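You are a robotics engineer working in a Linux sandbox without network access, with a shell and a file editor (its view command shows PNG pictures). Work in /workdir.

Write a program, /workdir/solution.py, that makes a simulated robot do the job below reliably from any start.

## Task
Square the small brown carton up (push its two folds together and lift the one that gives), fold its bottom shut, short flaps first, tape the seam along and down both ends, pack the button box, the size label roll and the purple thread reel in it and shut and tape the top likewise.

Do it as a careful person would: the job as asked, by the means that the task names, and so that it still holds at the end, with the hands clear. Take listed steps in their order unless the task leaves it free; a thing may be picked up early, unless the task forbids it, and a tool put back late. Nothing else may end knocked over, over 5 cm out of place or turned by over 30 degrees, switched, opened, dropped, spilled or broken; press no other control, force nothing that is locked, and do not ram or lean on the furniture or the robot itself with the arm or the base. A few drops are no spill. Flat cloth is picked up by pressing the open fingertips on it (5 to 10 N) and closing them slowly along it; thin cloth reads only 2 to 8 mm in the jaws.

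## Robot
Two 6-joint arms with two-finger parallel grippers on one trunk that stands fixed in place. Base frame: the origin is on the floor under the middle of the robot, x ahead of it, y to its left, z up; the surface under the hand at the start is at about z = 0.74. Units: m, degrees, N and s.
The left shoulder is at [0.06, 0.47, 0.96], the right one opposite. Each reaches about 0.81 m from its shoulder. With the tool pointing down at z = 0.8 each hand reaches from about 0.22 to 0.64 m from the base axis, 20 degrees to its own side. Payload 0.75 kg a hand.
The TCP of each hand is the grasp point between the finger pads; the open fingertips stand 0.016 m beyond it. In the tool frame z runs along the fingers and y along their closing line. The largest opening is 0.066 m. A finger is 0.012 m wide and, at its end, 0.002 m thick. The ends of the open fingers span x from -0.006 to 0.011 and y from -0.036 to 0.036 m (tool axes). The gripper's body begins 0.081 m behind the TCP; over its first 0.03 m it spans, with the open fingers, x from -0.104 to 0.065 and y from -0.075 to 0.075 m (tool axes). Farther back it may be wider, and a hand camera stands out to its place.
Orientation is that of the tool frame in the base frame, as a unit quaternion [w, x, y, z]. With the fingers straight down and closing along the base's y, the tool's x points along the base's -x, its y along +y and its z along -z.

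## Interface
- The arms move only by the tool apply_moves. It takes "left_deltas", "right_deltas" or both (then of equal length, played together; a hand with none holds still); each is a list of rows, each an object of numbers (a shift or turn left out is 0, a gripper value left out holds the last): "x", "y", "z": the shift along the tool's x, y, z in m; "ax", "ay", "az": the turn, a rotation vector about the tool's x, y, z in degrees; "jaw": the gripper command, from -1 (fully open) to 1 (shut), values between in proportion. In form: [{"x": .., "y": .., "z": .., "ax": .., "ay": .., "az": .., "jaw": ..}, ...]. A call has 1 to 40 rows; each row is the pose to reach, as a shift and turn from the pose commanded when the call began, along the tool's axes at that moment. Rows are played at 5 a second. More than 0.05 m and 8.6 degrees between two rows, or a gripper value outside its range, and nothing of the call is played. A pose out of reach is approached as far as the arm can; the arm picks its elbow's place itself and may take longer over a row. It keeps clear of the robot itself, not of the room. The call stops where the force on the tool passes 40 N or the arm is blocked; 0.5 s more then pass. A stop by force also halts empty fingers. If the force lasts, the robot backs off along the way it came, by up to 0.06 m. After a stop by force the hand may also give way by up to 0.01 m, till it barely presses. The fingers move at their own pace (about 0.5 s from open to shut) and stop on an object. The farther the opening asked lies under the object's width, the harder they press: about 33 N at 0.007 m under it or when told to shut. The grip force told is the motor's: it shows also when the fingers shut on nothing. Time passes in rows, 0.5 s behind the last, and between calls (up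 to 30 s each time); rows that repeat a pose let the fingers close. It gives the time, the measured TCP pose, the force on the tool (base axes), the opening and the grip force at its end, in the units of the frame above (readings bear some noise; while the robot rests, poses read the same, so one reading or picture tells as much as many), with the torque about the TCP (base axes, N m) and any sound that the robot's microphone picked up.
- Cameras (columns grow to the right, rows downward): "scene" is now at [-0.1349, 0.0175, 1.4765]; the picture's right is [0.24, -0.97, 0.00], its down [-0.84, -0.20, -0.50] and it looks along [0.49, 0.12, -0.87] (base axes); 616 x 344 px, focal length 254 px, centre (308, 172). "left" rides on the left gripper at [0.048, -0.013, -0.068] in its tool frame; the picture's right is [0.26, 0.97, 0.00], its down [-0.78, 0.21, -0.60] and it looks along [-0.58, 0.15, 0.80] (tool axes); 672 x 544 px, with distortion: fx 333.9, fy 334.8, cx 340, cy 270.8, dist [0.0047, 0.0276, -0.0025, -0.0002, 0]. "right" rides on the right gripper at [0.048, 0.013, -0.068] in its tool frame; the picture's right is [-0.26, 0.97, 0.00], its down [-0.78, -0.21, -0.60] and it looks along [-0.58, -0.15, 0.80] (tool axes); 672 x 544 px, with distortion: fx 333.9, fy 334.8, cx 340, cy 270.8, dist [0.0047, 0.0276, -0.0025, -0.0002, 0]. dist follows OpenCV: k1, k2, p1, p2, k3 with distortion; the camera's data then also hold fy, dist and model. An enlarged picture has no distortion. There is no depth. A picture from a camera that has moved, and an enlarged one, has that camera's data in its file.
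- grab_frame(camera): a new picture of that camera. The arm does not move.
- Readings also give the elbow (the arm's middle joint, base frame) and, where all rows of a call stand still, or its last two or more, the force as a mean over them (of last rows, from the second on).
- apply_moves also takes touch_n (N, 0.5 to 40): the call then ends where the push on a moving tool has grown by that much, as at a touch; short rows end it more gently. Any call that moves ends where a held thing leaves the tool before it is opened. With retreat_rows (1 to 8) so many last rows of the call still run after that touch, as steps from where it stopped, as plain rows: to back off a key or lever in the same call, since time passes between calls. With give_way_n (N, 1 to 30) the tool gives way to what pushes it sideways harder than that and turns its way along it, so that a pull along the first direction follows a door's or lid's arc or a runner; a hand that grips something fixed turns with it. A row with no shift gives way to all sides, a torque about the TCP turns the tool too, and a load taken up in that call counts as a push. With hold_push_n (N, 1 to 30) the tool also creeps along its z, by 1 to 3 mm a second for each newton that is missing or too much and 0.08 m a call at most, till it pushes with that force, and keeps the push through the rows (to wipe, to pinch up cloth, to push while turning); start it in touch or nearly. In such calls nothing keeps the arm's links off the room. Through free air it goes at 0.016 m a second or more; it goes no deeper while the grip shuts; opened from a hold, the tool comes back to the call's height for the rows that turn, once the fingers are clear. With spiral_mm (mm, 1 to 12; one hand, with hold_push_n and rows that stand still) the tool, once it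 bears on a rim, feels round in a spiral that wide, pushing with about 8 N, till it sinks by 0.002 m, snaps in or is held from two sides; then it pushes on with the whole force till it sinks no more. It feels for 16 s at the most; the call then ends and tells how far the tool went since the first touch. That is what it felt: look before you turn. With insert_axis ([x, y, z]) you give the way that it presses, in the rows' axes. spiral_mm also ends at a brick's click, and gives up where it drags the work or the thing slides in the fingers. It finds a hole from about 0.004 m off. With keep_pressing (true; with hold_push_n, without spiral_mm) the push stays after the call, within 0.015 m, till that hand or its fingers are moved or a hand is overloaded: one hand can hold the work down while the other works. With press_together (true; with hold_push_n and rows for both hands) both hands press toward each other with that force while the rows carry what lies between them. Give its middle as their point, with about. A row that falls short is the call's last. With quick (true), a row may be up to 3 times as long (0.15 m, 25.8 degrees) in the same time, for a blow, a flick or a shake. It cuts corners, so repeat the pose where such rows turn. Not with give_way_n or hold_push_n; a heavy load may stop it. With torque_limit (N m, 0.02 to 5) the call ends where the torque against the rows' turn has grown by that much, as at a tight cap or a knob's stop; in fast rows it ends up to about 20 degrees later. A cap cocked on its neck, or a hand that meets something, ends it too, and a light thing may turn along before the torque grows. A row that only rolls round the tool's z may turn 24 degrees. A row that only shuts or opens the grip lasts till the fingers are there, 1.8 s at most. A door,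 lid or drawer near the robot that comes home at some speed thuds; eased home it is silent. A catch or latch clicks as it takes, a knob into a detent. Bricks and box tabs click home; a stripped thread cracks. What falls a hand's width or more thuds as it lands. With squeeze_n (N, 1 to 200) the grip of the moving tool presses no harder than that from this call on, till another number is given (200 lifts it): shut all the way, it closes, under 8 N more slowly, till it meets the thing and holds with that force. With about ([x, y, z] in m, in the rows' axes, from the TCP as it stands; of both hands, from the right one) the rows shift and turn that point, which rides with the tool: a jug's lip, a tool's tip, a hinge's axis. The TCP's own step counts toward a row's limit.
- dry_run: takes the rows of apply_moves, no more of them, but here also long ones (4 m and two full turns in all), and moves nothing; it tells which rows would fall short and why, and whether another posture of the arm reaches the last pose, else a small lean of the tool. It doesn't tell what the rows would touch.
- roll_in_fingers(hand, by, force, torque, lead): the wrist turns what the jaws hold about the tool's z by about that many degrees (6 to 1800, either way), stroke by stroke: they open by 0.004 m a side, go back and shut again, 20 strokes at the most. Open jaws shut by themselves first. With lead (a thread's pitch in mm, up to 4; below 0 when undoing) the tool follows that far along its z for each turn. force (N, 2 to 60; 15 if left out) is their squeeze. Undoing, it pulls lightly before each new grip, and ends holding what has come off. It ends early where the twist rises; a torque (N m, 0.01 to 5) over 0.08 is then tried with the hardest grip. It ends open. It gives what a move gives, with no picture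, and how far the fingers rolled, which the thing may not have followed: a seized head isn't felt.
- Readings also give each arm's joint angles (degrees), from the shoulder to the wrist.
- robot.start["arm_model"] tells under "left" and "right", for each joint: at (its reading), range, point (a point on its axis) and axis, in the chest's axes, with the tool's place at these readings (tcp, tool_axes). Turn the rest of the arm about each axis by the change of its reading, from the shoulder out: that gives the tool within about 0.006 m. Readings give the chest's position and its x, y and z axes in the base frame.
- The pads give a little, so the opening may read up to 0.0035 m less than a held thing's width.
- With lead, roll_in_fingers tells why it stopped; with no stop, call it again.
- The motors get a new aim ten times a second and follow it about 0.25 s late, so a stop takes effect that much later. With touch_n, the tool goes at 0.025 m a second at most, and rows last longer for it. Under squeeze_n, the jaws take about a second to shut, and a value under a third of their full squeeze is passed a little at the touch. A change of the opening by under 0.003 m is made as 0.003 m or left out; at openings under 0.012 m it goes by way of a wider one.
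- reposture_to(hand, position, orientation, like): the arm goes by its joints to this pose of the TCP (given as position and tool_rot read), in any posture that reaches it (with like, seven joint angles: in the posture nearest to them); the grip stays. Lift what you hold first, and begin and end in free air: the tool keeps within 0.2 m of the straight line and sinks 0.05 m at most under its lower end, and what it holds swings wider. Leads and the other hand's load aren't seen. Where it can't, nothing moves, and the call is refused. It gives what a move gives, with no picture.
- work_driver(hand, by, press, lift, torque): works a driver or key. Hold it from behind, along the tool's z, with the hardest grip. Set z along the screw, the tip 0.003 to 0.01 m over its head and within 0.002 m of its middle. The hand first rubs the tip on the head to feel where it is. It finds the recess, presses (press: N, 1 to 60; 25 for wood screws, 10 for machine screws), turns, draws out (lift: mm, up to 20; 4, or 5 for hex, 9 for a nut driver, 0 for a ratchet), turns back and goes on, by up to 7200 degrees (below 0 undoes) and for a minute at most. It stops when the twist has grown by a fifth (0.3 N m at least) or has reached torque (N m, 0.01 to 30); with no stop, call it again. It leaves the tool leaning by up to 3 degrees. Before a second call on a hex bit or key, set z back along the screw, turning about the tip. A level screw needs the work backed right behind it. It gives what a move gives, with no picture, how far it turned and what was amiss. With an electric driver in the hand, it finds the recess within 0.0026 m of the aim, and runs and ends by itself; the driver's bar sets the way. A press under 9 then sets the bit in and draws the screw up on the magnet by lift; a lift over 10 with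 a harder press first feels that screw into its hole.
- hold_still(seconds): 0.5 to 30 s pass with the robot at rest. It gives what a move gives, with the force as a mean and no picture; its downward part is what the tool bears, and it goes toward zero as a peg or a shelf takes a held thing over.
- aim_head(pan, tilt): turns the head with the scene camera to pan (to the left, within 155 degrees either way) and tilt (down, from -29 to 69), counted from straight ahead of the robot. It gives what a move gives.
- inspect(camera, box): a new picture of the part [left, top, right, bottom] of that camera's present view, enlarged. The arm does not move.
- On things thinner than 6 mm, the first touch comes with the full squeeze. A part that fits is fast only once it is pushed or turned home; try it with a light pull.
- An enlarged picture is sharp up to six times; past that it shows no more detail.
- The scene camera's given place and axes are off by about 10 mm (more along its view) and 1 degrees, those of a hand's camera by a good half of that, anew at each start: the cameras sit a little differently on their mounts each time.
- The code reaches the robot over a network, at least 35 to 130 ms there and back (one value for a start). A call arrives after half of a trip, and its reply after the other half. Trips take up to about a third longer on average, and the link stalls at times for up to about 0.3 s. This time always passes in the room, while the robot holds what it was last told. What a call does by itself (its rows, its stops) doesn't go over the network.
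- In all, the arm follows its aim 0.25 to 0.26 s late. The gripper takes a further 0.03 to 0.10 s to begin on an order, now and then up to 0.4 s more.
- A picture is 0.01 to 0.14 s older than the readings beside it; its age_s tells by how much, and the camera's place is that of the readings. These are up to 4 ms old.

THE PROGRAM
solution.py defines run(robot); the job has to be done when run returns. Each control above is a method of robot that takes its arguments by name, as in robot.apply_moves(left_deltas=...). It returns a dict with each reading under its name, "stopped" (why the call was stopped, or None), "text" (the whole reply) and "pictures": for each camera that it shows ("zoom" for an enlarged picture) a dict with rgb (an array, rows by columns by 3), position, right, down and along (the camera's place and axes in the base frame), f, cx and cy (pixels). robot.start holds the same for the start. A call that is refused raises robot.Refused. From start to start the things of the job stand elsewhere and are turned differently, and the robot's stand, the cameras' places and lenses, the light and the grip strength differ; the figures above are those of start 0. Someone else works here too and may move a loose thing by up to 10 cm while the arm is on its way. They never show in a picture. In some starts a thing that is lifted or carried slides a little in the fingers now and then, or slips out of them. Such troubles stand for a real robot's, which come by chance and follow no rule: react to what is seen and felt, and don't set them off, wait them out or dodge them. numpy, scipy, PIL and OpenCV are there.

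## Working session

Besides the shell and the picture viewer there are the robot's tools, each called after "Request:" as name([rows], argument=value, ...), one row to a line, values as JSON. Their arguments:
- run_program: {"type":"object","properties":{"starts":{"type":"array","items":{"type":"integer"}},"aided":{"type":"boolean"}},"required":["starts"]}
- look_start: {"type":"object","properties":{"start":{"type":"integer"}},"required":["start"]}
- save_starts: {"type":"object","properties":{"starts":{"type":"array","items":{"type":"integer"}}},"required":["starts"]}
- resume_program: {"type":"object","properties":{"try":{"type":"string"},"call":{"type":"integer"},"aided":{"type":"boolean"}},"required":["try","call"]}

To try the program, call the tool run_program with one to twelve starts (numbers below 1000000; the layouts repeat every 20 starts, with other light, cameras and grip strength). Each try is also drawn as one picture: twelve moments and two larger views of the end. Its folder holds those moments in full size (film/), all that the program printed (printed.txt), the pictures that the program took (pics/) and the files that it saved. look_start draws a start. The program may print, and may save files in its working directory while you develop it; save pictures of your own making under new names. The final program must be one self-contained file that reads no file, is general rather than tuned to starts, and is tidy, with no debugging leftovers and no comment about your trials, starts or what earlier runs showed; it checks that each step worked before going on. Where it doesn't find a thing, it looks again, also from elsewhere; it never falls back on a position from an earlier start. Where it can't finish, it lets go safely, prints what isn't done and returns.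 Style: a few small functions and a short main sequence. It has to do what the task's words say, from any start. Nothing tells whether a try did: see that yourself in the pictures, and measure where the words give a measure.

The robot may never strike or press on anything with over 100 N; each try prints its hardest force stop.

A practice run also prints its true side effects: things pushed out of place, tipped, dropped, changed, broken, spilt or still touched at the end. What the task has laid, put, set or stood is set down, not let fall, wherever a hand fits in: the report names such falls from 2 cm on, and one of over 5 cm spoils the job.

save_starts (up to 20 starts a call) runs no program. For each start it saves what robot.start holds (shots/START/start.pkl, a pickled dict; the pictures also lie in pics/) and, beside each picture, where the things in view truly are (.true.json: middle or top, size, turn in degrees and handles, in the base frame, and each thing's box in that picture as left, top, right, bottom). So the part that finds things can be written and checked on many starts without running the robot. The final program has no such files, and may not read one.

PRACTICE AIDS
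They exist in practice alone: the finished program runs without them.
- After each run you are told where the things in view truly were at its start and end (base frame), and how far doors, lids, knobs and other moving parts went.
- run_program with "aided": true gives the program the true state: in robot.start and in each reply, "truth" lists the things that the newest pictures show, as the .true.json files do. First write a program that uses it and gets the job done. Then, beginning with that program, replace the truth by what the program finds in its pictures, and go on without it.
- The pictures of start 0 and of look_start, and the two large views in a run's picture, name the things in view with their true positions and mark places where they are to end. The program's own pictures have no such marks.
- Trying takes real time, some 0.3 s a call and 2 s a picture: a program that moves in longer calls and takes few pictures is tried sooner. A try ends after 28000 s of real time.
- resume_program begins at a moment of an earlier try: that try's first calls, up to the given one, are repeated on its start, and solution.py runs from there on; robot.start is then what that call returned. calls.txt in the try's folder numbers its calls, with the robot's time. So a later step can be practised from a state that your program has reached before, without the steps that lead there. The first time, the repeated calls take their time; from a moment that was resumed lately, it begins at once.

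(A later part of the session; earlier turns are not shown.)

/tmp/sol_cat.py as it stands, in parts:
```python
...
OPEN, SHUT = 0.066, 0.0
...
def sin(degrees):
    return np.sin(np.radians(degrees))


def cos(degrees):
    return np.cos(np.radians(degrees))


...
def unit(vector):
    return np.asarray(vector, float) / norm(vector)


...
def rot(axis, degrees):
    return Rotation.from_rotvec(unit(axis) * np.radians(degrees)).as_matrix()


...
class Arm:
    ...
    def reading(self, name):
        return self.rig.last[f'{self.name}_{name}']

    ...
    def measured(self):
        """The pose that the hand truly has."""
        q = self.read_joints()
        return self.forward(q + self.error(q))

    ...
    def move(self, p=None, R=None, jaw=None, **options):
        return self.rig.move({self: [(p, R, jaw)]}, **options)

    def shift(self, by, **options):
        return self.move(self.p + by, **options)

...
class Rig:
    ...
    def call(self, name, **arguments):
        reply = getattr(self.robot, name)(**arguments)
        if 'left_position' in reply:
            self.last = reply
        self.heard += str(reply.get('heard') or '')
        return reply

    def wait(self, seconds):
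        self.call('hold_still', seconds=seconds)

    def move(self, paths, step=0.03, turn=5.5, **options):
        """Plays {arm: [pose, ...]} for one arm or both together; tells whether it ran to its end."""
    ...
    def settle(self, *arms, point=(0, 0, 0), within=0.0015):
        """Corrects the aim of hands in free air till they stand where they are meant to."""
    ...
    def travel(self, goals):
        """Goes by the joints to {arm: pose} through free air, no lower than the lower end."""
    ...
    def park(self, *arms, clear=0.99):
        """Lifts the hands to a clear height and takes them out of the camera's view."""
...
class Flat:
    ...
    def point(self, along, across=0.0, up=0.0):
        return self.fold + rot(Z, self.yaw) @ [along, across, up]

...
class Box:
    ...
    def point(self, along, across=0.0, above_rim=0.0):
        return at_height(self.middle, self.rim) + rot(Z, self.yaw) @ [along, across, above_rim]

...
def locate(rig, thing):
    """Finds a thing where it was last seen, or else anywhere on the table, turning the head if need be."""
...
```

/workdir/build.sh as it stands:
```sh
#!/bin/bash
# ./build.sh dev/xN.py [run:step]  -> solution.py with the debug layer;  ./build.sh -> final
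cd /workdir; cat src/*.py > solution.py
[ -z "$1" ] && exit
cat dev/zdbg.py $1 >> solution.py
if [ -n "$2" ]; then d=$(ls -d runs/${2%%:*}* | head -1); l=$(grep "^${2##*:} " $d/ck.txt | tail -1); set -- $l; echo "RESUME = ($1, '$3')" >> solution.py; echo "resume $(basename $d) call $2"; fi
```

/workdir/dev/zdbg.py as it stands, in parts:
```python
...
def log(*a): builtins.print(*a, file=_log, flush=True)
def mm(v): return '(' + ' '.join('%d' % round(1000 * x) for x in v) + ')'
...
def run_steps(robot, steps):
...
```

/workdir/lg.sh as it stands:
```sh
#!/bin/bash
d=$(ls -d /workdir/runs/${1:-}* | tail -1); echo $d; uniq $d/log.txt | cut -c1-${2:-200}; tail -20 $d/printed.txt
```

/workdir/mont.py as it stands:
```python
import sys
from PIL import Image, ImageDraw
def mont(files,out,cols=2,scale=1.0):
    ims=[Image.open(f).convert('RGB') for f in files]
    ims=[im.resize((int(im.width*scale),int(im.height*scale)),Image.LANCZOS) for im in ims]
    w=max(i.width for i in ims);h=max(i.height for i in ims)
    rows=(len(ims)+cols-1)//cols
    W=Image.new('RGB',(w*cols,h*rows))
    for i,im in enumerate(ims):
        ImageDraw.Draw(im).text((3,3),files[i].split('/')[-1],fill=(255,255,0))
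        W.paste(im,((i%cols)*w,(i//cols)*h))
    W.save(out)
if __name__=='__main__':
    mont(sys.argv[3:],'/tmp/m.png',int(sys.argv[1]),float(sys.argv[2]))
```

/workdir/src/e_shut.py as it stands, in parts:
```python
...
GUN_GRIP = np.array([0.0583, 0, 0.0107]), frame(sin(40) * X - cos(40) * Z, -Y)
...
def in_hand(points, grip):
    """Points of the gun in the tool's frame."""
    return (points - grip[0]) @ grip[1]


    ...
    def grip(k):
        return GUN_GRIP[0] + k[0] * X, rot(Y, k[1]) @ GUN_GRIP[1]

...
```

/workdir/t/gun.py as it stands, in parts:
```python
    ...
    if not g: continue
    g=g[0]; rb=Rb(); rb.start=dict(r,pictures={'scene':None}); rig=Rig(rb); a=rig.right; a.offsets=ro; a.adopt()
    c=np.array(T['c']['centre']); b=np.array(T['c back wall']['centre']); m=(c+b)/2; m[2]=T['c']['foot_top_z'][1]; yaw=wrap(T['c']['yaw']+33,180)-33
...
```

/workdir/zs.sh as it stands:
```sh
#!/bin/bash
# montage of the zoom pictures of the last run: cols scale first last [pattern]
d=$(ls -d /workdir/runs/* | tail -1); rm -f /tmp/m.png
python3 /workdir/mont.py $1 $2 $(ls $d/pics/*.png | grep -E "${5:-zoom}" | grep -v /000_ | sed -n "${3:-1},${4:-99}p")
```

View /tmp/m.png

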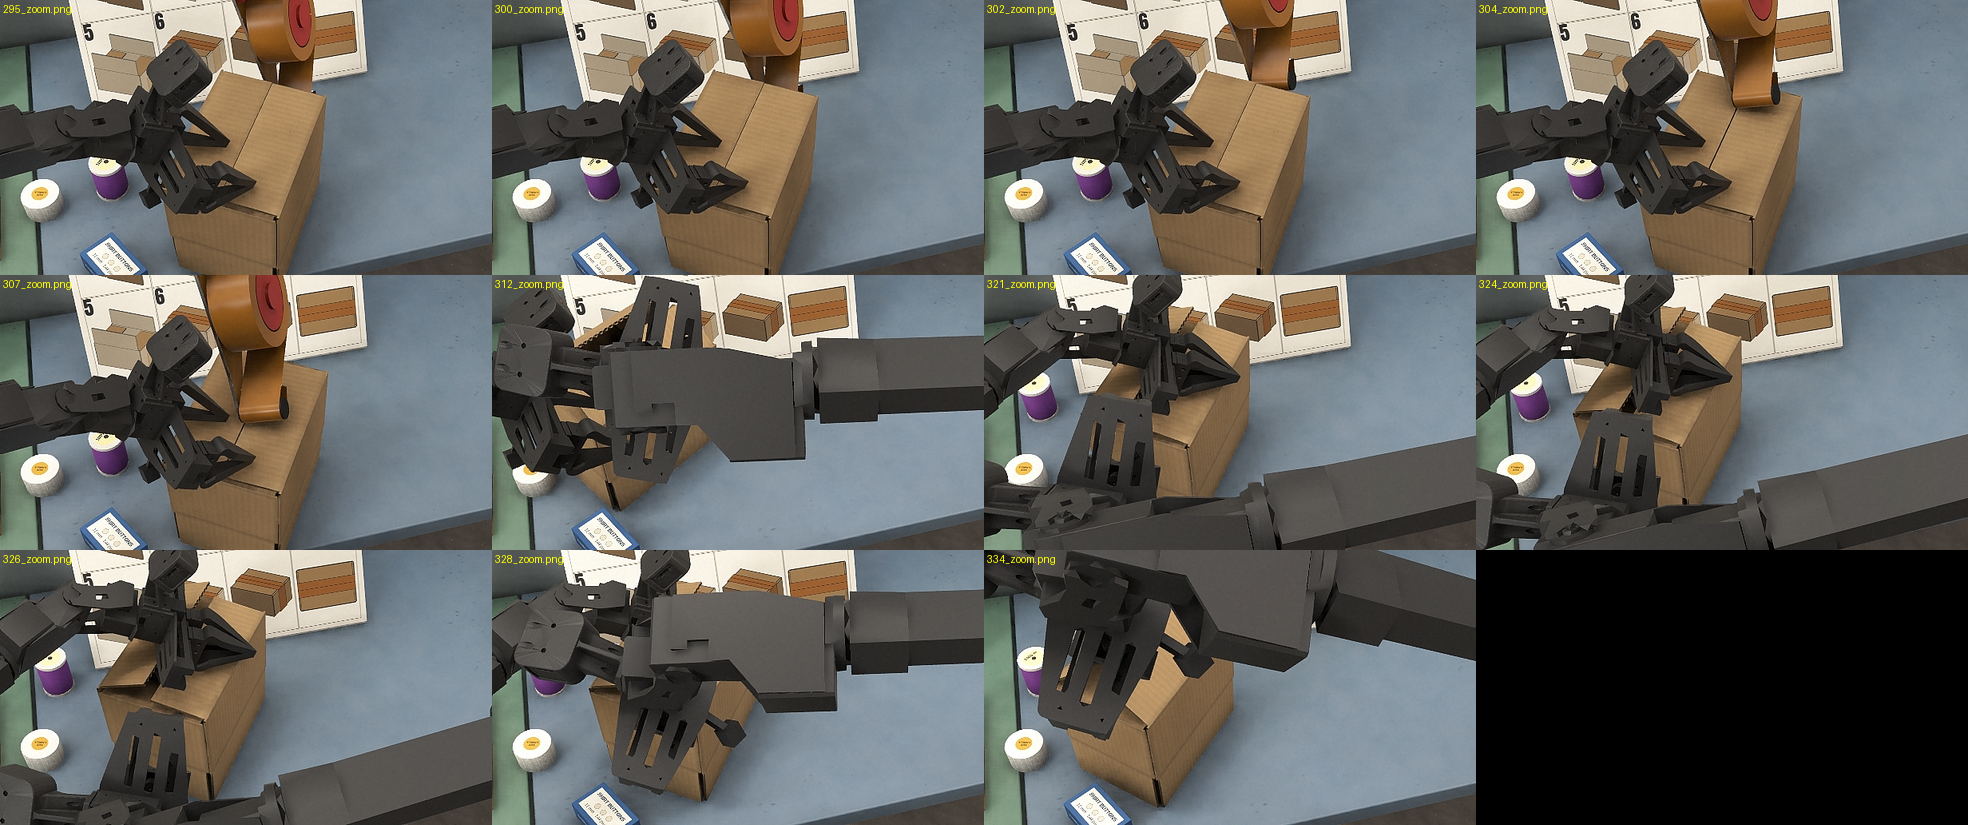

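```bash
cd /workdir && sed -i 's/a.adopt()$/a.adopt(); ROLLER=in_hand(S.ROLLER,GUN_GRIP)/' t/gun.py && python3 t/gun.py 062 239 262 | cut -c1-170; echo; python3 t/gun.py 061 234 243 | cut -c1-170; head -12 runs/062_start6/calls.txt; grep -n "^2[34][0-9]" runs/062_start6/calls.txt | cut -c1-150; ./zs.sh 2 1 1 2
```

```text
241 est [ 117 -176  -42] true [109 -90 -16] diff(gun axes) [-29.  -4. -85.] handle [-17.  -2. -12.] turn [-3.6 18.9 -0.1] pitch 87 q [  1. -11. 118.  50.  53. -85.]
243 est [ 118 -175  -42] true [112 -91 -16] diff(gun axes) [-28.  -2. -84.] handle [-17.  -3. -11.] turn [-3.7 18.6  0.6] pitch 86 q [  1. -11. 118.  51.  52. -85.]
244 est [ 118 -175  -42] true [111 -91 -16] diff(gun axes) [-28.  -4. -83.] handle [-17.  -2. -11.] turn [-3.6 18.4  0.1] pitch 86 q [  1. -11. 118.  50.  52. -85.]
245 est [ 118 -175  -42] true [109 -89 -16] diff(gun axes) [-29.  -5. -85.] handle [-17.  -2. -11.] turn [-3.6 18.9 -0.2] pitch 87 q [  1. -11. 118.  50.  52. -85.]
246 est [ 118 -175  -42] true [109 -89 -16] diff(gun axes) [-29.  -5. -85.] handle [-16.  -2. -11.] turn [-3.6 18.9 -0.2] pitch 87 q [  1. -11. 118.  50.  52. -85.]
247 est [ 118 -174  -42] true [110 -91 -15] diff(gun axes) [-29.  -5. -83.] handle [-17.  -3. -12.] turn [-3.5 18.2  0.1] pitch 87 q [  1. -11. 118.  51.  52. -85.]
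248 est [ 123 -102  -36] true [117 -26 -63] diff(gun axes) [-24.  -7. -78.] handle [-13.  -4. -10.] turn [-3.3 17.3 -0.2] pitch 87 q [ 29.  31.  56.   4.  80. -31.]
250 est [126 -97 -21] true [119 -18 -48] diff(gun axes) [-25.  -8. -79.] handle [-14.  -4.  -9.] turn [-3.4 17.9 -0.5] pitch 87 q [ 29.  32.  51.   3.  83. -30.]
251 est [126 -93 -18] true [120 -16 -44] diff(gun axes) [-25.  -7. -78.] handle [-14.  -5.  -9.] turn [-3.4 17.5 -0.1] pitch 86 q [ 29.  33.  48.   3.  85. -30.]
252 est [126 -92 -16] true [121 -14 -44] diff(gun axes) [-24.  -6. -80.] handle [-13.  -5.  -9.] turn [-3.5 17.9  0.3] pitch 86 q [ 29.  33.  47.   3.  85. -30.]
253 est [108 -98 -18] true [111 -22 -45] diff(gun axes) [-23.  -0. -77.] handle [-13.  -7.  -9.] turn [-3.7 17.3  2.2] pitch 83 q [ 31.  29.  55.   1.  81. -27.]
255 est [102 -95  24] true [112 -21  -3] diff(gun axes) [-21.   9. -76.] handle [-13.  -9.  -9.] turn [-4.  16.9  5.1] pitch 83 q [ 30.  34.  38.   5.  95. -27.]
257 est [ 65 -88  43] true [ 59 -20  18] diff(gun axes) [-18.  -4. -70.] handle [-12.  -6. -14.] turn [-2.9 14.2  0.9] pitch 92 q [ 31.  35.  32.   9. 100. -24.]
259 est [  4 -85  42] true [ -7 -19  20] diff(gun axes) [-18.  -6. -68.] handle [-12.  -6. -14.] turn [-2.7 13.7  0.4] pitch 100 q [ 33.  30.  43.  15.  96. -21.]
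261 est [  0 -86  43] true [ -9 -19  20] diff(gun axes) [-18.  -5. -69.] handle [-12.  -6. -14.] turn [-2.8 13.9  0.6] pitch 100 q [ 33.  30.  43.  16.  97. -20.]
262 est [  0 -86  43] true [ -9 -19  20] diff(gun axes) [-18.  -5. -69.] handle [-12.  -6. -15.] turn [-2.8 13.9  0.6] pitch 100 q [ 33.  30.  43.  16.  97. -20.]

234 est [ 408 -152 -140] true [ 411 -156 -134] diff(gun axes) [-1. -5.  6.] handle [-0. -2.  4.] turn [ 0.1 -0.6 -0.9] pitch 0 q [ -6.  29. 131. 148.  20.  18.]
235 est [ 413 -152 -136] true [ 411 -156 -133] diff(gun axes) [-4. -2.  3.] handle [-3.  1. -1.] turn [ 0.2 -1.  -0.7] pitch 0 q [ -6.  28. 130. 147.  19.  19.]
236 est [ 414 -152 -133] true [ 411 -156 -133] diff(gun axes) [-5. -1. -0.] handle [-5. -0. -2.] turn [ 0.1 -0.4 -0.2] pitch 0 q [ -6.  28. 130. 146.  19.  19.]
237 est [ 411 -156  -67] true [ 406 -158  -66] diff(gun axes) [-5.  1.  0.] handle [-5.  1. -2.] turn [ 0.1 -0.6 -0.1] pitch 2 q [ -6.  14. 130.  98.  10.  69.]
238 est [ 138 -131   27] true [ 146 -127   39] diff(gun axes) [-11.  -7.  -9.] handle [-10.  -5.  -4.] turn [-0.2  1.2 -0.4] pitch 116 q [-16. -10. 121.  66.  45. -43.]
239 est [ 218 -286   39] true [ 214 -277   50] diff(gun axes) [-12.   1.  -9.] handle [-12.  -0.  -4.] turn [-0.2  1.2  0.4] pitch 66 q [ -21.  -23.  116.   50.   64. -10
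241 est [ 114 -178  -44] true [ 110 -167  -33] diff(gun axes) [-11.  -3. -10.] handle [-11.  -2.  -5.] turn [-0.2  1.2 -0.2] pitch 86 q [  1. -11. 118.  50.  52. -84.]
243 est [ 115 -176  -43] true [ 113 -165  -32] diff(gun axes) [-11.  -2. -11.] handle [-11.  -2.  -5.] turn [-0.3  1.4  0.2] pitch 86 q [  1. -11. 118.  50.  52. -84.]
1 0.8 s apply_moves
2 7.0 s apply_moves
3 8.3 s apply_moves
4 9.2 s reposture_to
5 10.1 s reposture_to
6 11.2 s aim_head
7 11.3 s grab_frame
8 11.5 s inspect
9 11.7 s inspect
10 18.1 s apply_moves
11 20.1 s apply_moves
12 20.2 s inspect
230:230 603.6 s inspect
231:231 609.9 s apply_moves
232:232 616.1 s apply_moves
233:233 617.7 s apply_moves
234:234 619.8 s apply_moves
235:235 620.6 s apply_moves
236:236 624.7 s apply_moves
237:237 626.7 s apply_moves
238:238 632.9 s apply_moves
239:239 636.5 s apply_moves
240:240 636.7 s inspect
241:241 639.2 s apply_moves
242:242 639.3 s inspect
243:243 643.0 s apply_moves
244:244 644.5 s apply_moves
245:245 645.3 s apply_moves
246:246 646.1 s apply_moves
247:247 651.3 s apply_moves
248:248 657.3 s apply_moves
249:249 657.4 s inspect
```

View /tmp/m.png

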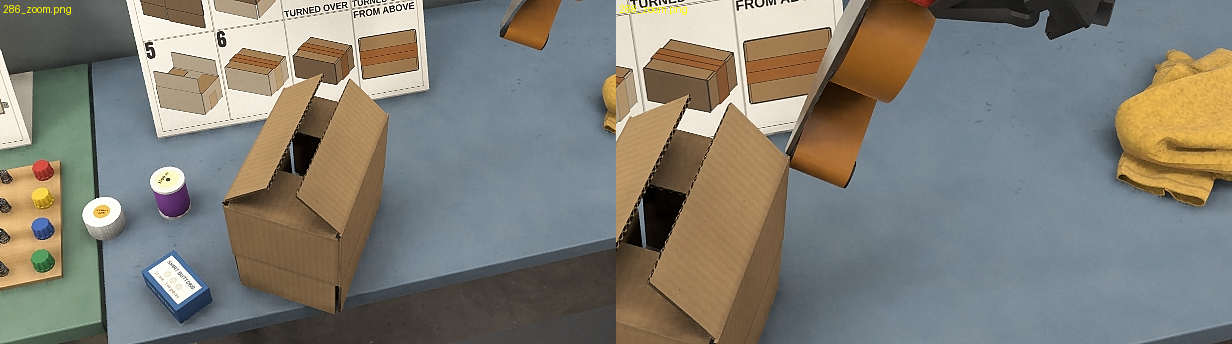

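```bash
cd /workdir
cat > dev/x4.py <<'EOF'
def gun_line(tag, rig):
    g = _T['red tape gun']; a = rig.right; p, R = a.measured(); Gm = R @ GUN_GRIP[1].T
    h = np.array(g['handles'][0]); e = unit(np.array(g['centre']) - h); w = unit(Gm[:, 2] - e * (e @ Gm[:, 2])); A = cos(10.9) * e - sin(10.9) * np.cross(w, e)
    P = h + 0.048 * A - (p + R @ in_hand(np.array([0.048, 0, 0.029]), GUN_GRIP))
    log(tag, 't%.0f' % rig.last['clock'], 'turn %.1f' % np.degrees(np.arcsin(-A @ Gm[:, 2])), 'shift', mm(P @ Gm), 'force', a.reading('gripper_force'), 'w', a.reading('width'), 'Fz', a.reading('ft_force')[2], 'T', a.reading('ft_torque'))
def margin_test(rig):
    arm = rig.right
    for squeeze in (200, 26, 20, 15, 200, 200):
        locate(rig, rig.gun)
        p, R = rig.gun.point(*GUN_GRIP[0]), rot(Z, rig.gun.yaw) @ GUN_GRIP[1]
        rig.travel({arm: (p + 0.08 * Z, R, OPEN)}); arm.move(p, step=0.012); rig.settle(arm)
        arm.move(jaw=SHUT, squeeze_n=squeeze); rig.wait(1); gun_line('sq%d grip' % squeeze, rig)
        arm.move(p + 0.045 * Z, step=0.012); gun_line('   lifted', rig)
        for k in range(2):
            rig.wait(8); arm.shift(0.002 * Z); gun_line('   held', rig)
        if squeeze == 200: rig.call('grab_frame', camera='right')
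        arm.move(p, step=0.004); arm.grip(OPEN, slowly=True); arm.shift(0.08 * Z, step=0.015); rig.park(arm, clear=0)
TEST = [None] * 9 + [margin_test]
def run(robot): run_steps(robot, TEST)
EOF
./build.sh dev/x4.py 061:9
```

```text
resume 061_start6 call 229
```

Request:
resume_program(try="061_start6", call=229, aided=true)

```text
start 6: the program ran to its end; ended at 986 s after 125 calls; force stops 0; side effects: none; picture: runs/063_start6/film.png
truly, at the start (base frame, m): small brown carton middle [0.477, -0.115, 0.742], turned -90.0 degrees; button box middle [0.369, 0.05, 0.756], turned -152.0 degrees; small brown carton inside top [0.435, -0.115, 0.808], turned -90.0 degrees; size label roll middle [0.498, 0.131, 0.755], turned 73.0 degrees; purple thread reel middle [0.507, 0.04, 0.769], turned -40.0 degrees; small brown carton left bottom flap middle [0.4, -0.085, 0.748], turned to 0.0 degrees (shut 90.0, open 0.0); small brown carton front bottom flap middle [0.396, -0.115, 0.742], turned to 0.0 degrees (shut 90.0, open 0.0); small brown carton back bottom flap middle [0.396, -0.245, 0.75], turned to 0.0 degrees (shut 90.0, open 0.0); green thumb knob middle [0.449, 0.21, 0.757], turned -90.0 degrees; small brown carton left wall middle [0.477, -0.085, 0.748], turned to 2.0 degrees (shut 90.0, open 0.0); blue thumb knob middle [0.501, 0.21, 0.757], turned -90.0 degrees; tension spring middle [0.449, 0.26, 0.757], turned -90.0 degrees; small brown carton back wall middle [0.477, -0.245, 0.75], turned to 178.0 degrees (shut 90.0, open 0.0); tension spring middle [0.501, 0.26, 0.757], turned -90.0 degrees; yellow thumb knob middle [0.553, 0.21, 0.757], turned -90.0 degrees; spring peg board middle [0.527, 0.235, 0.747], turned -90.0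 degrees
truly, at the end (base frame, m): small brown carton middle [0.371, -0.186, 0.854], turned -32.0 degrees; button box middle [0.369, 0.05, 0.756], turned -152.0 degrees; small brown carton inside top [0.406, -0.129, 0.896], turned -32.0 degrees; size label roll middle [0.498, 0.131, 0.755], turned 73.0 degrees; purple thread reel middle [0.507, 0.04, 0.769], turned -40.0 degrees; tension spring middle [0.449, 0.26, 0.757], turned -90.0 degrees; eyelet bar middle [0.462, 0.44, 0.75], turned -88.0 degrees; green thumb knob middle [0.449, 0.21, 0.757], turned -90.0 degrees; small brown carton front bottom flap middle [0.383, -0.166, 0.925], turned to 46.3 degrees (shut 90.0, open 0.0); blue thumb knob middle [0.501, 0.21, 0.757], turned -90.0 degrees; red tape gun middle [0.521, -0.451, 0.769], turned 9.0 degrees; spring peg board middle [0.527, 0.235, 0.747], turned -90.0 degrees
truly, parts that move: small brown carton left bottom flap turns from 90 (shut) to 0 (open) degrees: 0 at the start, 0 to 90 on the way, 88.7 at the end; small brown carton front bottom flap turns from 90 (shut) to 0 (open) degrees: 0 at the start, 0 to 90.4 on the way, 46.3 at the end; small brown carton back bottom flap turns from 90 (shut) to 0 (open) degrees: 0 at the start, 0 to 90.4 on the way, 53.1 at the end; small brown carton left wall turns from 90 (shut) to 0 (open) degrees: 2 at the start, 2 to 88 on the way, 87.7 at the end; small brown carton back wall turns from 90 (shut) to 0 (open) degrees: 178 at the start, 92 to 178 on the way, 92.3 at the end; small brown carton right bottom flap turns from 90 (shut) to 0 (open) degrees: 86.4 at the start, 86.4 to 90.1 on the way, 88.4 at the end; small brown carton right wall turns from 90 (shut) to 0 (open) degrees: 88 at the start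, 87.1 to 88 on the way, 87.7 at the end; small brown carton front top flap turns from 90 (shut) to 0 (open) degrees: 0.7 at the start, -1.4 to 3.5 on the way, 1 at the end
```

```bash
cd /workdir && ls && ls src dev t && ./lg.sh 063 | grep -v "  true\|tape gun" | head -80
```

```text
build.sh
dev
fake.py
fake2.py
heard.py
lg.sh
lib.py
mk.sh
mont.py
ortho.py
pics
runs
shots
solution.py
src
start0
t
tr.sh
trs.sh
zs.sh
dev:
base.py
dbg.py
e1.py
e10.py
e11.py
e12.py
e13.py
e14.py
e15.py
e16.py
e17.py
e18.py
e19.py
e2.py
e20.py
e21.py
e22.py
e23.py
e24.py
e25.py
e26.py
e27.py
e28.py
e29.py
e3.py
e30.py
e31.py
e32.py
e4.py
e5.py
e6.py
e7.py
e8.py
e9.py
kin.py
x1.py
x2.py
x3.py
x4.py
zdbg.py

src:
a_arm.py
b_see.py
c_cal.py
d_square.py
e_shut.py

t:
box.py
boxt.py
cal048.py
find048.py
flipsearch.py
gun.py
gunfit.py
gunv.py
lf.py
ob.py
wedge.py
/workdir/runs/063_start6
== 9 margin_test #229 t=603
sq200 grip t622 turn -0.8 shift (-3 0 -1) force 32.6 w 0.0218 Fz 0.0 T [-0.06, -0.21, 0.02]
   lifted t624 turn -0.7 shift (-3 0 0) force 32.8 w 0.0218 Fz -12.7 T [-0.07, 0.12, 0.1]
   held t633 turn 0.2 shift (-3 1 0) force 32.9 w 0.0218 Fz -12.0 T [-0.02, 0.08, 0.1]
   held t643 turn 0.2 shift (-4 1 0) force 33.2 w 0.0218 Fz -11.0 T [-0.07, 0.13, 0.09]
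sq26 grip t686 turn -0.7 shift (-4 -1 0) force 27.5 w 0.0218 Fz -0.3 T [0.03, -0.07, 0.01]
   lifted t688 turn 2.0 shift (-3 0 1) force 27.5 w 0.0218 Fz -11.6 T [-0.08, 0.09, 0.09]
   held t697 turn 9.7 shift (-1 1 3) force 27.9 w 0.0218 Fz -12.3 T [-0.06, 0.07, 0.12]
   held t707 turn 10.5 shift (0 1 3) force 27.3 w 0.0218 Fz -11.6 T [-0.06, 0.08, 0.15]
sq20 grip t751 turn -0.9 shift (-3 0 -1) force 20.2 w 0.0218 Fz 0.8 T [0.03, -0.15, 0.07]
   lifted t753 turn 10.4 shift (0 0 2) force 19.9 w 0.0218 Fz -12.1 T [-0.11, -0.02, 0.05]
   held t762 turn 10.8 shift (1 1 2) force 19.7 w 0.0218 Fz -11.5 T [-0.07, 0.01, 0.12]
   held t772 turn 11.2 shift (0 0 2) force 19.4 w 0.0218 Fz -11.1 T [-0.09, 0.01, 0.11]
sq15 grip t816 turn -0.7 shift (-4 0 -1) force 13.2 w 0.0218 Fz 0.6 T [0.0, -0.12, -0.03]
   lifted t818 turn 10.0 shift (-2 1 2) force 16.0 w 0.0218 Fz -12.1 T [-0.09, -0.03, 0.09]
   held t827 turn 10.6 shift (-2 1 2) force 16.7 w 0.0218 Fz -9.5 T [-0.18, 0.12, -0.02]
   held t837 turn 11.3 shift (-1 1 3) force 16.3 w 0.0218 Fz -10.7 T [-0.09, 0.02, 0.04]
sq200 grip t879 turn -0.7 shift (-4 0 0) force 32.7 w 0.0218 Fz 0.1 T [0.02, -0.27, 0.12]
   lifted t881 turn -0.5 shift (-4 0 1) force 32.8 w 0.0218 Fz -11.2 T [-0.09, 0.09, 0.08]
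   held t890 turn -0.7 shift (-4 0 1) force 33.0 w 0.0218 Fz -11.4 T [-0.04, 0.09, 0.1]
   held t900 turn -0.2 shift (-4 1 1) force 33.0 w 0.0218 Fz -12.2 T [-0.09, 0.11, 0.11]
sq200 grip t942 turn -0.8 shift (-4 0 -1) force 33.7 w 0.0218 Fz -0.3 T [0.13, -0.18, 0.1]
   lifted t944 turn -0.7 shift (-3 1 0) force 33.2 w 0.0218 Fz -11.9 T [-0.1, 0.1, 0.07]
   held t953 turn -0.4 shift (-4 1 0) force 33.0 w 0.0218 Fz -11.8 T [-0.05, 0.09, 0.07]
   held t963 turn 0.1 shift (-3 0 0) force 32.2 w 0.0218 Fz -11.3 T [-0.06, 0.12, 0.1]
== end #353 t=985
```

```bash
cd /workdir && wc -l src/* && cat src/a_arm.py
```

```text
  351 src/a_arm.py
  300 src/b_see.py
  137 src/c_cal.py
  190 src/d_square.py
  226 src/e_shut.py
 1204 total
"""Squares up a flat carton, tapes its bottom, packs three things in it and tapes it shut.

All poses are those of the fingertips, in the base frame: (position, tool axes, jaw opening).
The scene camera and the arms' joint offsets are calibrated against each other at the start.
"""
from dataclasses import dataclass, replace
from itertools import product

import cv2
import numpy as np
from scipy.optimize import least_squares, minimize
from scipy.spatial.transform import Rotation

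X, Y, Z = np.eye(3)
TABLE = 0.74
DECK_EDGE, DECK_TOP = 0.176, 0.845
OPEN, SHUT = 0.066, 0.0
TCP_TO_TIP = 0.016


class Failed(Exception):
    """A step that could not be done."""


# ---------------------------------------------------------------- geometry

def sin(degrees):
    return np.sin(np.radians(degrees))


def cos(degrees):
    return np.cos(np.radians(degrees))


def norm(vector):
    return float(np.linalg.norm(vector))


def unit(vector):
    return np.asarray(vector, float) / norm(vector)


def heading(yaw):
    return np.array([cos(yaw), sin(yaw), 0.0])


def yaw_of(vector):
    return float(np.degrees(np.arctan2(vector[1], vector[0])))


def wrap(angle, period=360):
    return (angle + period / 2) % period - period / 2


def at_height(point, z):
    return np.array([point[0], point[1], z], float)


def rot(axis, degrees):
    return Rotation.from_rotvec(unit(axis) * np.radians(degrees)).as_matrix()


def turn_between(first, second):
    """The rotation vector, in degrees and in the axes of the first, that leads to the second."""
    return np.degrees(Rotation.from_matrix(first.T @ second).as_rotvec())


def frame(fingers, closing):
    """Tool axes with the fingers along a direction and the closing line as near to another as can be."""
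    z = unit(fingers)
    y = unit(closing - z * (z @ closing))
    return np.column_stack([np.cross(y, z), y, z])


def aim(yaw, pitch):
    """Tool axes with the fingers toward yaw, pitched down, the closing line level and the big camera on top."""
    return frame(cos(pitch) * heading(yaw) - sin(pitch) * Z, heading(yaw + 90))


def cuboid(xs, ys, zs):
    return np.array(list(product(xs, ys, zs)), float)


def cylinder(radius, heights, x=0.0, y=0.0):
    return np.array([[x + radius * cos(a), y + radius * sin(a), z] for z in heights for a in range(0, 360, 15)])


HAND_HULL = np.vstack([cuboid((-0.006, 0.006), (-0.002, 0.002), (0,)),
                       cuboid((-0.028, 0.028), (-0.075, 0.075), (-0.097, -0.116)),
                       cuboid((0.065,), (-0.028, 0.028), (-0.084, -0.116)),
                       cuboid((-0.11,), (-0.035, 0.035), (-0.116, -0.156))])


# ---------------------------------------------------------------- arms

class Arm:
    """One arm: its kinematics, the pose that it is meant to have and the pose that it was last sent."""
    UPPER, FORE, HAND, KINK, REACH = 0.30594, 0.3, 0.21575, 11.25, 0.602
    LIMITS = np.array([[-175, 175], [-104, 70], [2, 178], [-175, 175], [8, 126], [-175, 175]], float)
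    FRICTION = np.array([0.18, 0.62, 0.4, 0.2, 0.15, 0.22])
    DROOP = np.array([0, 0.5, 0, 0, 0, 0])
    ELBOW_FLEX = 3.5

    def __init__(self, rig, name):
        self.rig, self.name = rig, name
        self.side = 1 if name == 'left' else -1
        self.shoulder = np.array([0.06, 0.47 * self.side, 0.96])
        self.offsets = np.zeros(6)
        self.hull = HAND_HULL
        self.jaw = OPEN
        self.adopt()

    def links(self, q):
        """The level direction of the arm's plane, and the forearm's axes."""
        out = heading(-self.side * q[0])
        fore, across = sin(q[1] + q[2]) * out + cos(q[1] + q[2]) * Z, np.cross(Z, out)
        return out, np.column_stack([np.cross(across, fore), across, fore])

    def forward(self, q):
        out, fore = self.links(q)
        wrist = [-self.side * q[3], q[4], -self.side * q[5]]
        axes = fore @ Rotation.from_euler('ZYZ', wrist, degrees=True).as_matrix()
        elbow = self.shoulder + self.UPPER * (sin(q[1] + self.KINK) * out + cos(q[1] + self.KINK) * Z)
        return elbow + self.FORE * fore[:, 2] + self.HAND * axes[:, 2], axes

    def inverse(self, p, R, near=None):
        """Joint angles for a pose, or for the nearest one in reach; without near, the wrist is not flipped."""
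        d = p - self.HAND * R[:, 2] - self.shoulder
        span = min(norm(d), self.REACH)
        slope = np.degrees(np.arctan2(np.hypot(d[0], d[1]), d[2]))
        upper, fore = (np.degrees(np.arccos((a * a + span * span - b * b) / (2 * a * span)))
                       for a, b in ((self.UPPER, self.FORE), (self.FORE, self.UPPER)))
        arm = [-self.side * yaw_of(d), slope - upper - self.KINK, upper + fore + self.KINK]
        M = self.links(arm)[1].T @ R
        q = np.array([*arm, -self.side * yaw_of(M[:, 2]), np.degrees(np.arccos(np.clip(M[2, 2], -1, 1))),
                      -self.side * yaw_of(M[2] * [-1, 1, 0])])
        if near is None:
            return q
        flipped = q * [1, 1, 1, 1, -1, 1] + [0, 0, 0, 180, 0, 180]
        return near + min((wrap(k - near) for k in (q, flipped)), key=norm)

    def error(self, q):
        """By how much the true joint angles exceed their readings."""
        out, fore = self.links(q)
        lever = out @ (self.FORE * fore[:, 2] + self.HAND * self.forward(q)[1][:, 2])
        return self.offsets + [0, 0, self.ELBOW_FLEX * (lever - 0.36), 0, 0, 0]

    def margin(self, poses):
        """How easily a path is followed: the least room, in degrees or mm, to a joint limit or to full stretch."""
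        q = np.degrees(np.unwrap(np.radians([self.inverse(p, R) for p, R, *_ in poses]), axis=0))
        stretch = max(norm(p - self.HAND * R[:, 2] - self.shoulder) for p, R, *_ in poses)
        return min((q - self.LIMITS[:, 0]).min(), (self.LIMITS[:, 1] - q).min(), 1000 * (self.REACH - stretch))

    def lowest(self, p, R):
        return p[2] + (self.hull @ R[2]).min()

    def deck_room(self, p, R):
        """How far the hand keeps off the robot's deck, as the robot itself reckons it."""
        q = self.inverse(p, R)
        p, R = self.forward(q - self.error(q))
        corners = p + self.hull @ R.T
        return np.maximum(corners[:, 0] - DECK_EDGE, corners[:, 2] - DECK_TOP).min()

    def reading(self, name):
        return self.rig.last[f'{self.name}_{name}']

    def read_joints(self):
        w, x, y, z = self.reading('tool_rot')
        R = Rotation.from_quat([x, y, z, w]).as_matrix()
        coarse = np.delete(self.reading('joint angles'), 2)
        return self.inverse(np.array(self.reading('position')) + TCP_TO_TIP * R[:, 2], R, coarse)

    def measured(self):
        """The pose that the hand truly has."""
        q = self.read_joints()
        return self.forward(q + self.error(q))

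    def where(self, point=(0, 0, 0)):
        p, R = self.measured()
        return p + R @ point

    def raw(self, q):
        """The TCP pose that the motors read at these motor angles."""
        p, R = self.forward(q)
        return p - TCP_TO_TIP * R[:, 2], R

    def adopt(self):
        """Takes the measured pose as the one meant, as the robot does after a stop."""
        q = self.read_joints()
        self.q, self.sent = q + self.error(q), self.raw(q)
        self.p, self.R = self.forward(self.q)
        self.bias, self.sliding, self.in_step = np.zeros(3), np.zeros(6), False

    def command(self, p, R, jaw):
        """Makes a pose the one meant and gives what to send for it, allowing for offsets, droop and friction."""
        q = self.inverse(p + self.bias, R, self.q)
        self.sliding = np.clip(self.sliding + (q - self.q) / 0.08, -1, 1)
        self.p, self.R, self.jaw, self.q = p, R, jaw, q
        motor = q - self.error(q) - self.DROOP + self.FRICTION * self.sliding
        motor[2] = max(motor[2], 18.0)
        return self.raw(motor)

    def row(self, start, pose, jaw):
        values = (*(start[1].T @ (pose[0] - start[0])), *turn_between(start[1], pose[1]), 1 - 2 * jaw / OPEN)
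        return dict(zip(('x', 'y', 'z', 'ax', 'ay', 'az', 'jaw'), map(float, values)))

    def move(self, p=None, R=None, jaw=None, **options):
        return self.rig.move({self: [(p, R, jaw)]}, **options)

    def shift(self, by, **options):
        return self.move(self.p + by, **options)

    def follow(self, path, **options):
        return self.rig.move({self: path}, **options)

    def creep(self, points):
        """Goes through points that lie close together, correcting its aim at each."""
        for p in points:
            self.move(p, step=0.003)
            self.bias = self.bias + 0.8 * (self.p - self.where())

    def feel(self):
        """Lowers the hand till it touches, twice at the same height, and gives that height."""
        for _ in range(4):
            height = self.p[2]
            if not self.shift(-0.03 * Z, step=0.003, touch_n=12) and self.p[2] > height - 0.002:
                return self.p[2]
        raise Failed('nothing was felt under the hand')

    def grip(self, jaw, slowly=False):
        """Sets the opening; slowly, in steps from the present width."""
        width = self.reading('width')
        steps = max(1, int(abs(jaw - width) / 0.005)) if slowly else 1
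        if not self.follow([(None, None, float(w)) for w in np.linspace(min(width, OPEN), jaw, steps + 1)[1:].clip(0, OPEN)]):
            self.move(jaw=jaw)


def fill_in(arm, path):
    """The way points of a path, behind the arm's present pose, with what is left out kept from before."""
    poses = [(arm.p, arm.R, arm.jaw)]
    for point in path:
        point = tuple(point) + (None,) * (3 - len(point))
        poses.append(tuple(old if new is None else new for new, old in zip(point, poses[-1])))
    return poses


def subdivide(paths, step, turn):
    """Cuts the arms' paths alike into rows that shift and turn no more than step and turn."""
    full = {arm: fill_in(arm, path) for arm, path in paths.items()}
    rows = {arm: [] for arm in paths}
    for k in range(len(next(iter(paths.values())))):
        legs = {arm: (poses[k + 1][0] - poses[k][0], turn_between(poses[k][1], poses[k + 1][1])) for arm, poses in full.items()}
        count = int(max(max(norm(d) / step, norm(r) / turn) for d, r in legs.values()) + 0.999) or 1
        for arm, (d, r) in legs.items():
            (p, R, _), jaw = full[arm][k], full[arm][k + 1][2]
            rows[arm] += [(p + d * t, R @ Rotation.from_rotvec(np.radians(r) * t).as_matrix(), jaw)
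                          for t in np.arange(1, count + 1) / count]
    return rows


class Rig:
    """The robot: both arms, the scene camera and what was heard."""
    PARK = {'left': np.array([0.27, 0.36, 1.06]), 'right': np.array([0.27, -0.54, 1.06])}

    def __init__(self, robot):
        self.robot, self.last, self.heard = robot, robot.start, ''
        self.left, self.right = Arm(self, 'left'), Arm(self, 'right')
        self.camera_error, self.colour_gain, self.scene = np.zeros(6), np.ones(3), robot.start['pictures']['scene']

    def call(self, name, **arguments):
        reply = getattr(self.robot, name)(**arguments)
        if 'left_position' in reply:
            self.last = reply
        self.heard += str(reply.get('heard') or '')
        return reply

    def wait(self, seconds):
        self.call('hold_still', seconds=seconds)

    def move(self, paths, step=0.03, turn=5.5, **options):
        """Plays {arm: [pose, ...]} for one arm or both together; tells whether it ran to its end."""
        rows = subdivide(paths, step, turn)
        for first in range(0, len(next(iter(rows.values()))), 28):
            deltas = {}
            for arm, poses in rows.items():
                start = arm.sent
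                deltas[f'{arm.name}_deltas'] = []
                for p, R, jaw in poses[first:first + 28]:
                    arm.sent = arm.command(p, R, jaw)
                    deltas[f'{arm.name}_deltas'].append(arm.row(start, arm.sent, jaw))
            reply = self.call('apply_moves', **deltas, **options)
            if reply['stopped'] or 'out of reach' in reply['text']:
                for arm in rows:
                    arm.adopt()
                return False
        return True

    def settle(self, *arms, point=(0, 0, 0), within=0.0015):
        """Corrects the aim of hands in free air till they stand where they are meant to."""
        for _ in range(4):
            misses = {arm: arm.p + arm.R @ point - arm.where(point) for arm in arms}
            misses = {arm: miss for arm, miss in misses.items() if norm(miss) > within}
            if not misses:
                return
            for arm, miss in misses.items():
                arm.bias = arm.bias + 0.8 * miss * min(1, 0.015 / norm(miss))
            self.move({arm: [()] for arm in misses})

    def travel(self, goals):
        """Goes by the joints to {arm: pose} through free air, no lower than the lower end."""
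        ends = {arm: arm.inverse(*goal[:2]) for arm, goal in goals.items()}
        count = 1 + int(max(np.abs(q - arm.q).max() for arm, q in ends.items()) / 4)
        paths = {}
        for arm, q in ends.items():
            poses = [arm.forward(k) for k in np.linspace(arm.q, q, count + 1)]
            floor = min(arm.lowest(*poses[0]), arm.lowest(*poses[-1]))
            paths[arm] = [(p + max(0, floor - arm.lowest(p, R)) * Z, R, *goals[arm][2:]) for p, R in poses[1:]]
            arm.bias = np.zeros(3)
        if not self.move(paths):
            raise Failed('an arm was held up on its way')

    def park(self, *arms, clear=0.99):
        """Lifts the hands to a clear height and takes them out of the camera's view."""
        self.move({arm: [(arm.p + max(0, min(0.14, clear - arm.lowest(arm.p, arm.R))) * Z,)] for arm in arms})
        self.travel({arm: (self.PARK[arm.name], aim(-40 * arm.side, 75)) for arm in arms})
        for arm in arms:
            if not arm.in_step:
                x, y, z, w = map(float, Rotation.from_matrix(arm.sent[1]).as_quat())
                self.call('reposture_to', hand=arm.name, position=arm.sent[0].tolist(), orientation=[w, x, y, z],
                          like=np.insert(arm.q, 2, 0).tolist())
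                arm.in_step = True

    def turn_head(self, pan):
        """Turns the head, and with it the camera's error."""
        self.call('aim_head', pan=pan, tilt=52)
        pictures = self.scene, self.call('grab_frame', camera='scene')['pictures']['scene']
        before, after = (np.array([picture[k] for k in ('right', 'down', 'along')]) for picture in pictures)
        self.scene, self.camera_error = pictures[1], (self.camera_error.reshape(2, 3) @ before.T @ after).ravel()

    def overview(self, pan):
        self.turn_head(pan)
        return self.look(at_height(0.56 * heading(pan) - 0.1 * X, TABLE), 0.5)

    def look(self, point, half_width):
        """An enlarged picture of the scene round a point."""
        whole = View(self.scene, self.camera_error, self.colour_gain)
        half = whole.f * half_width / norm(point - whole.origin) * np.array([1, 0.56])
        middle = np.clip(whole.project(point), half, whole.val.shape[::-1] - half)
        box = [int(k) for k in (*(middle - half), *(middle + half))]
        return View(self.call('inspect', camera='scene', box=box)['pictures']['zoom'], self.camera_error, self.colour_gain)
```

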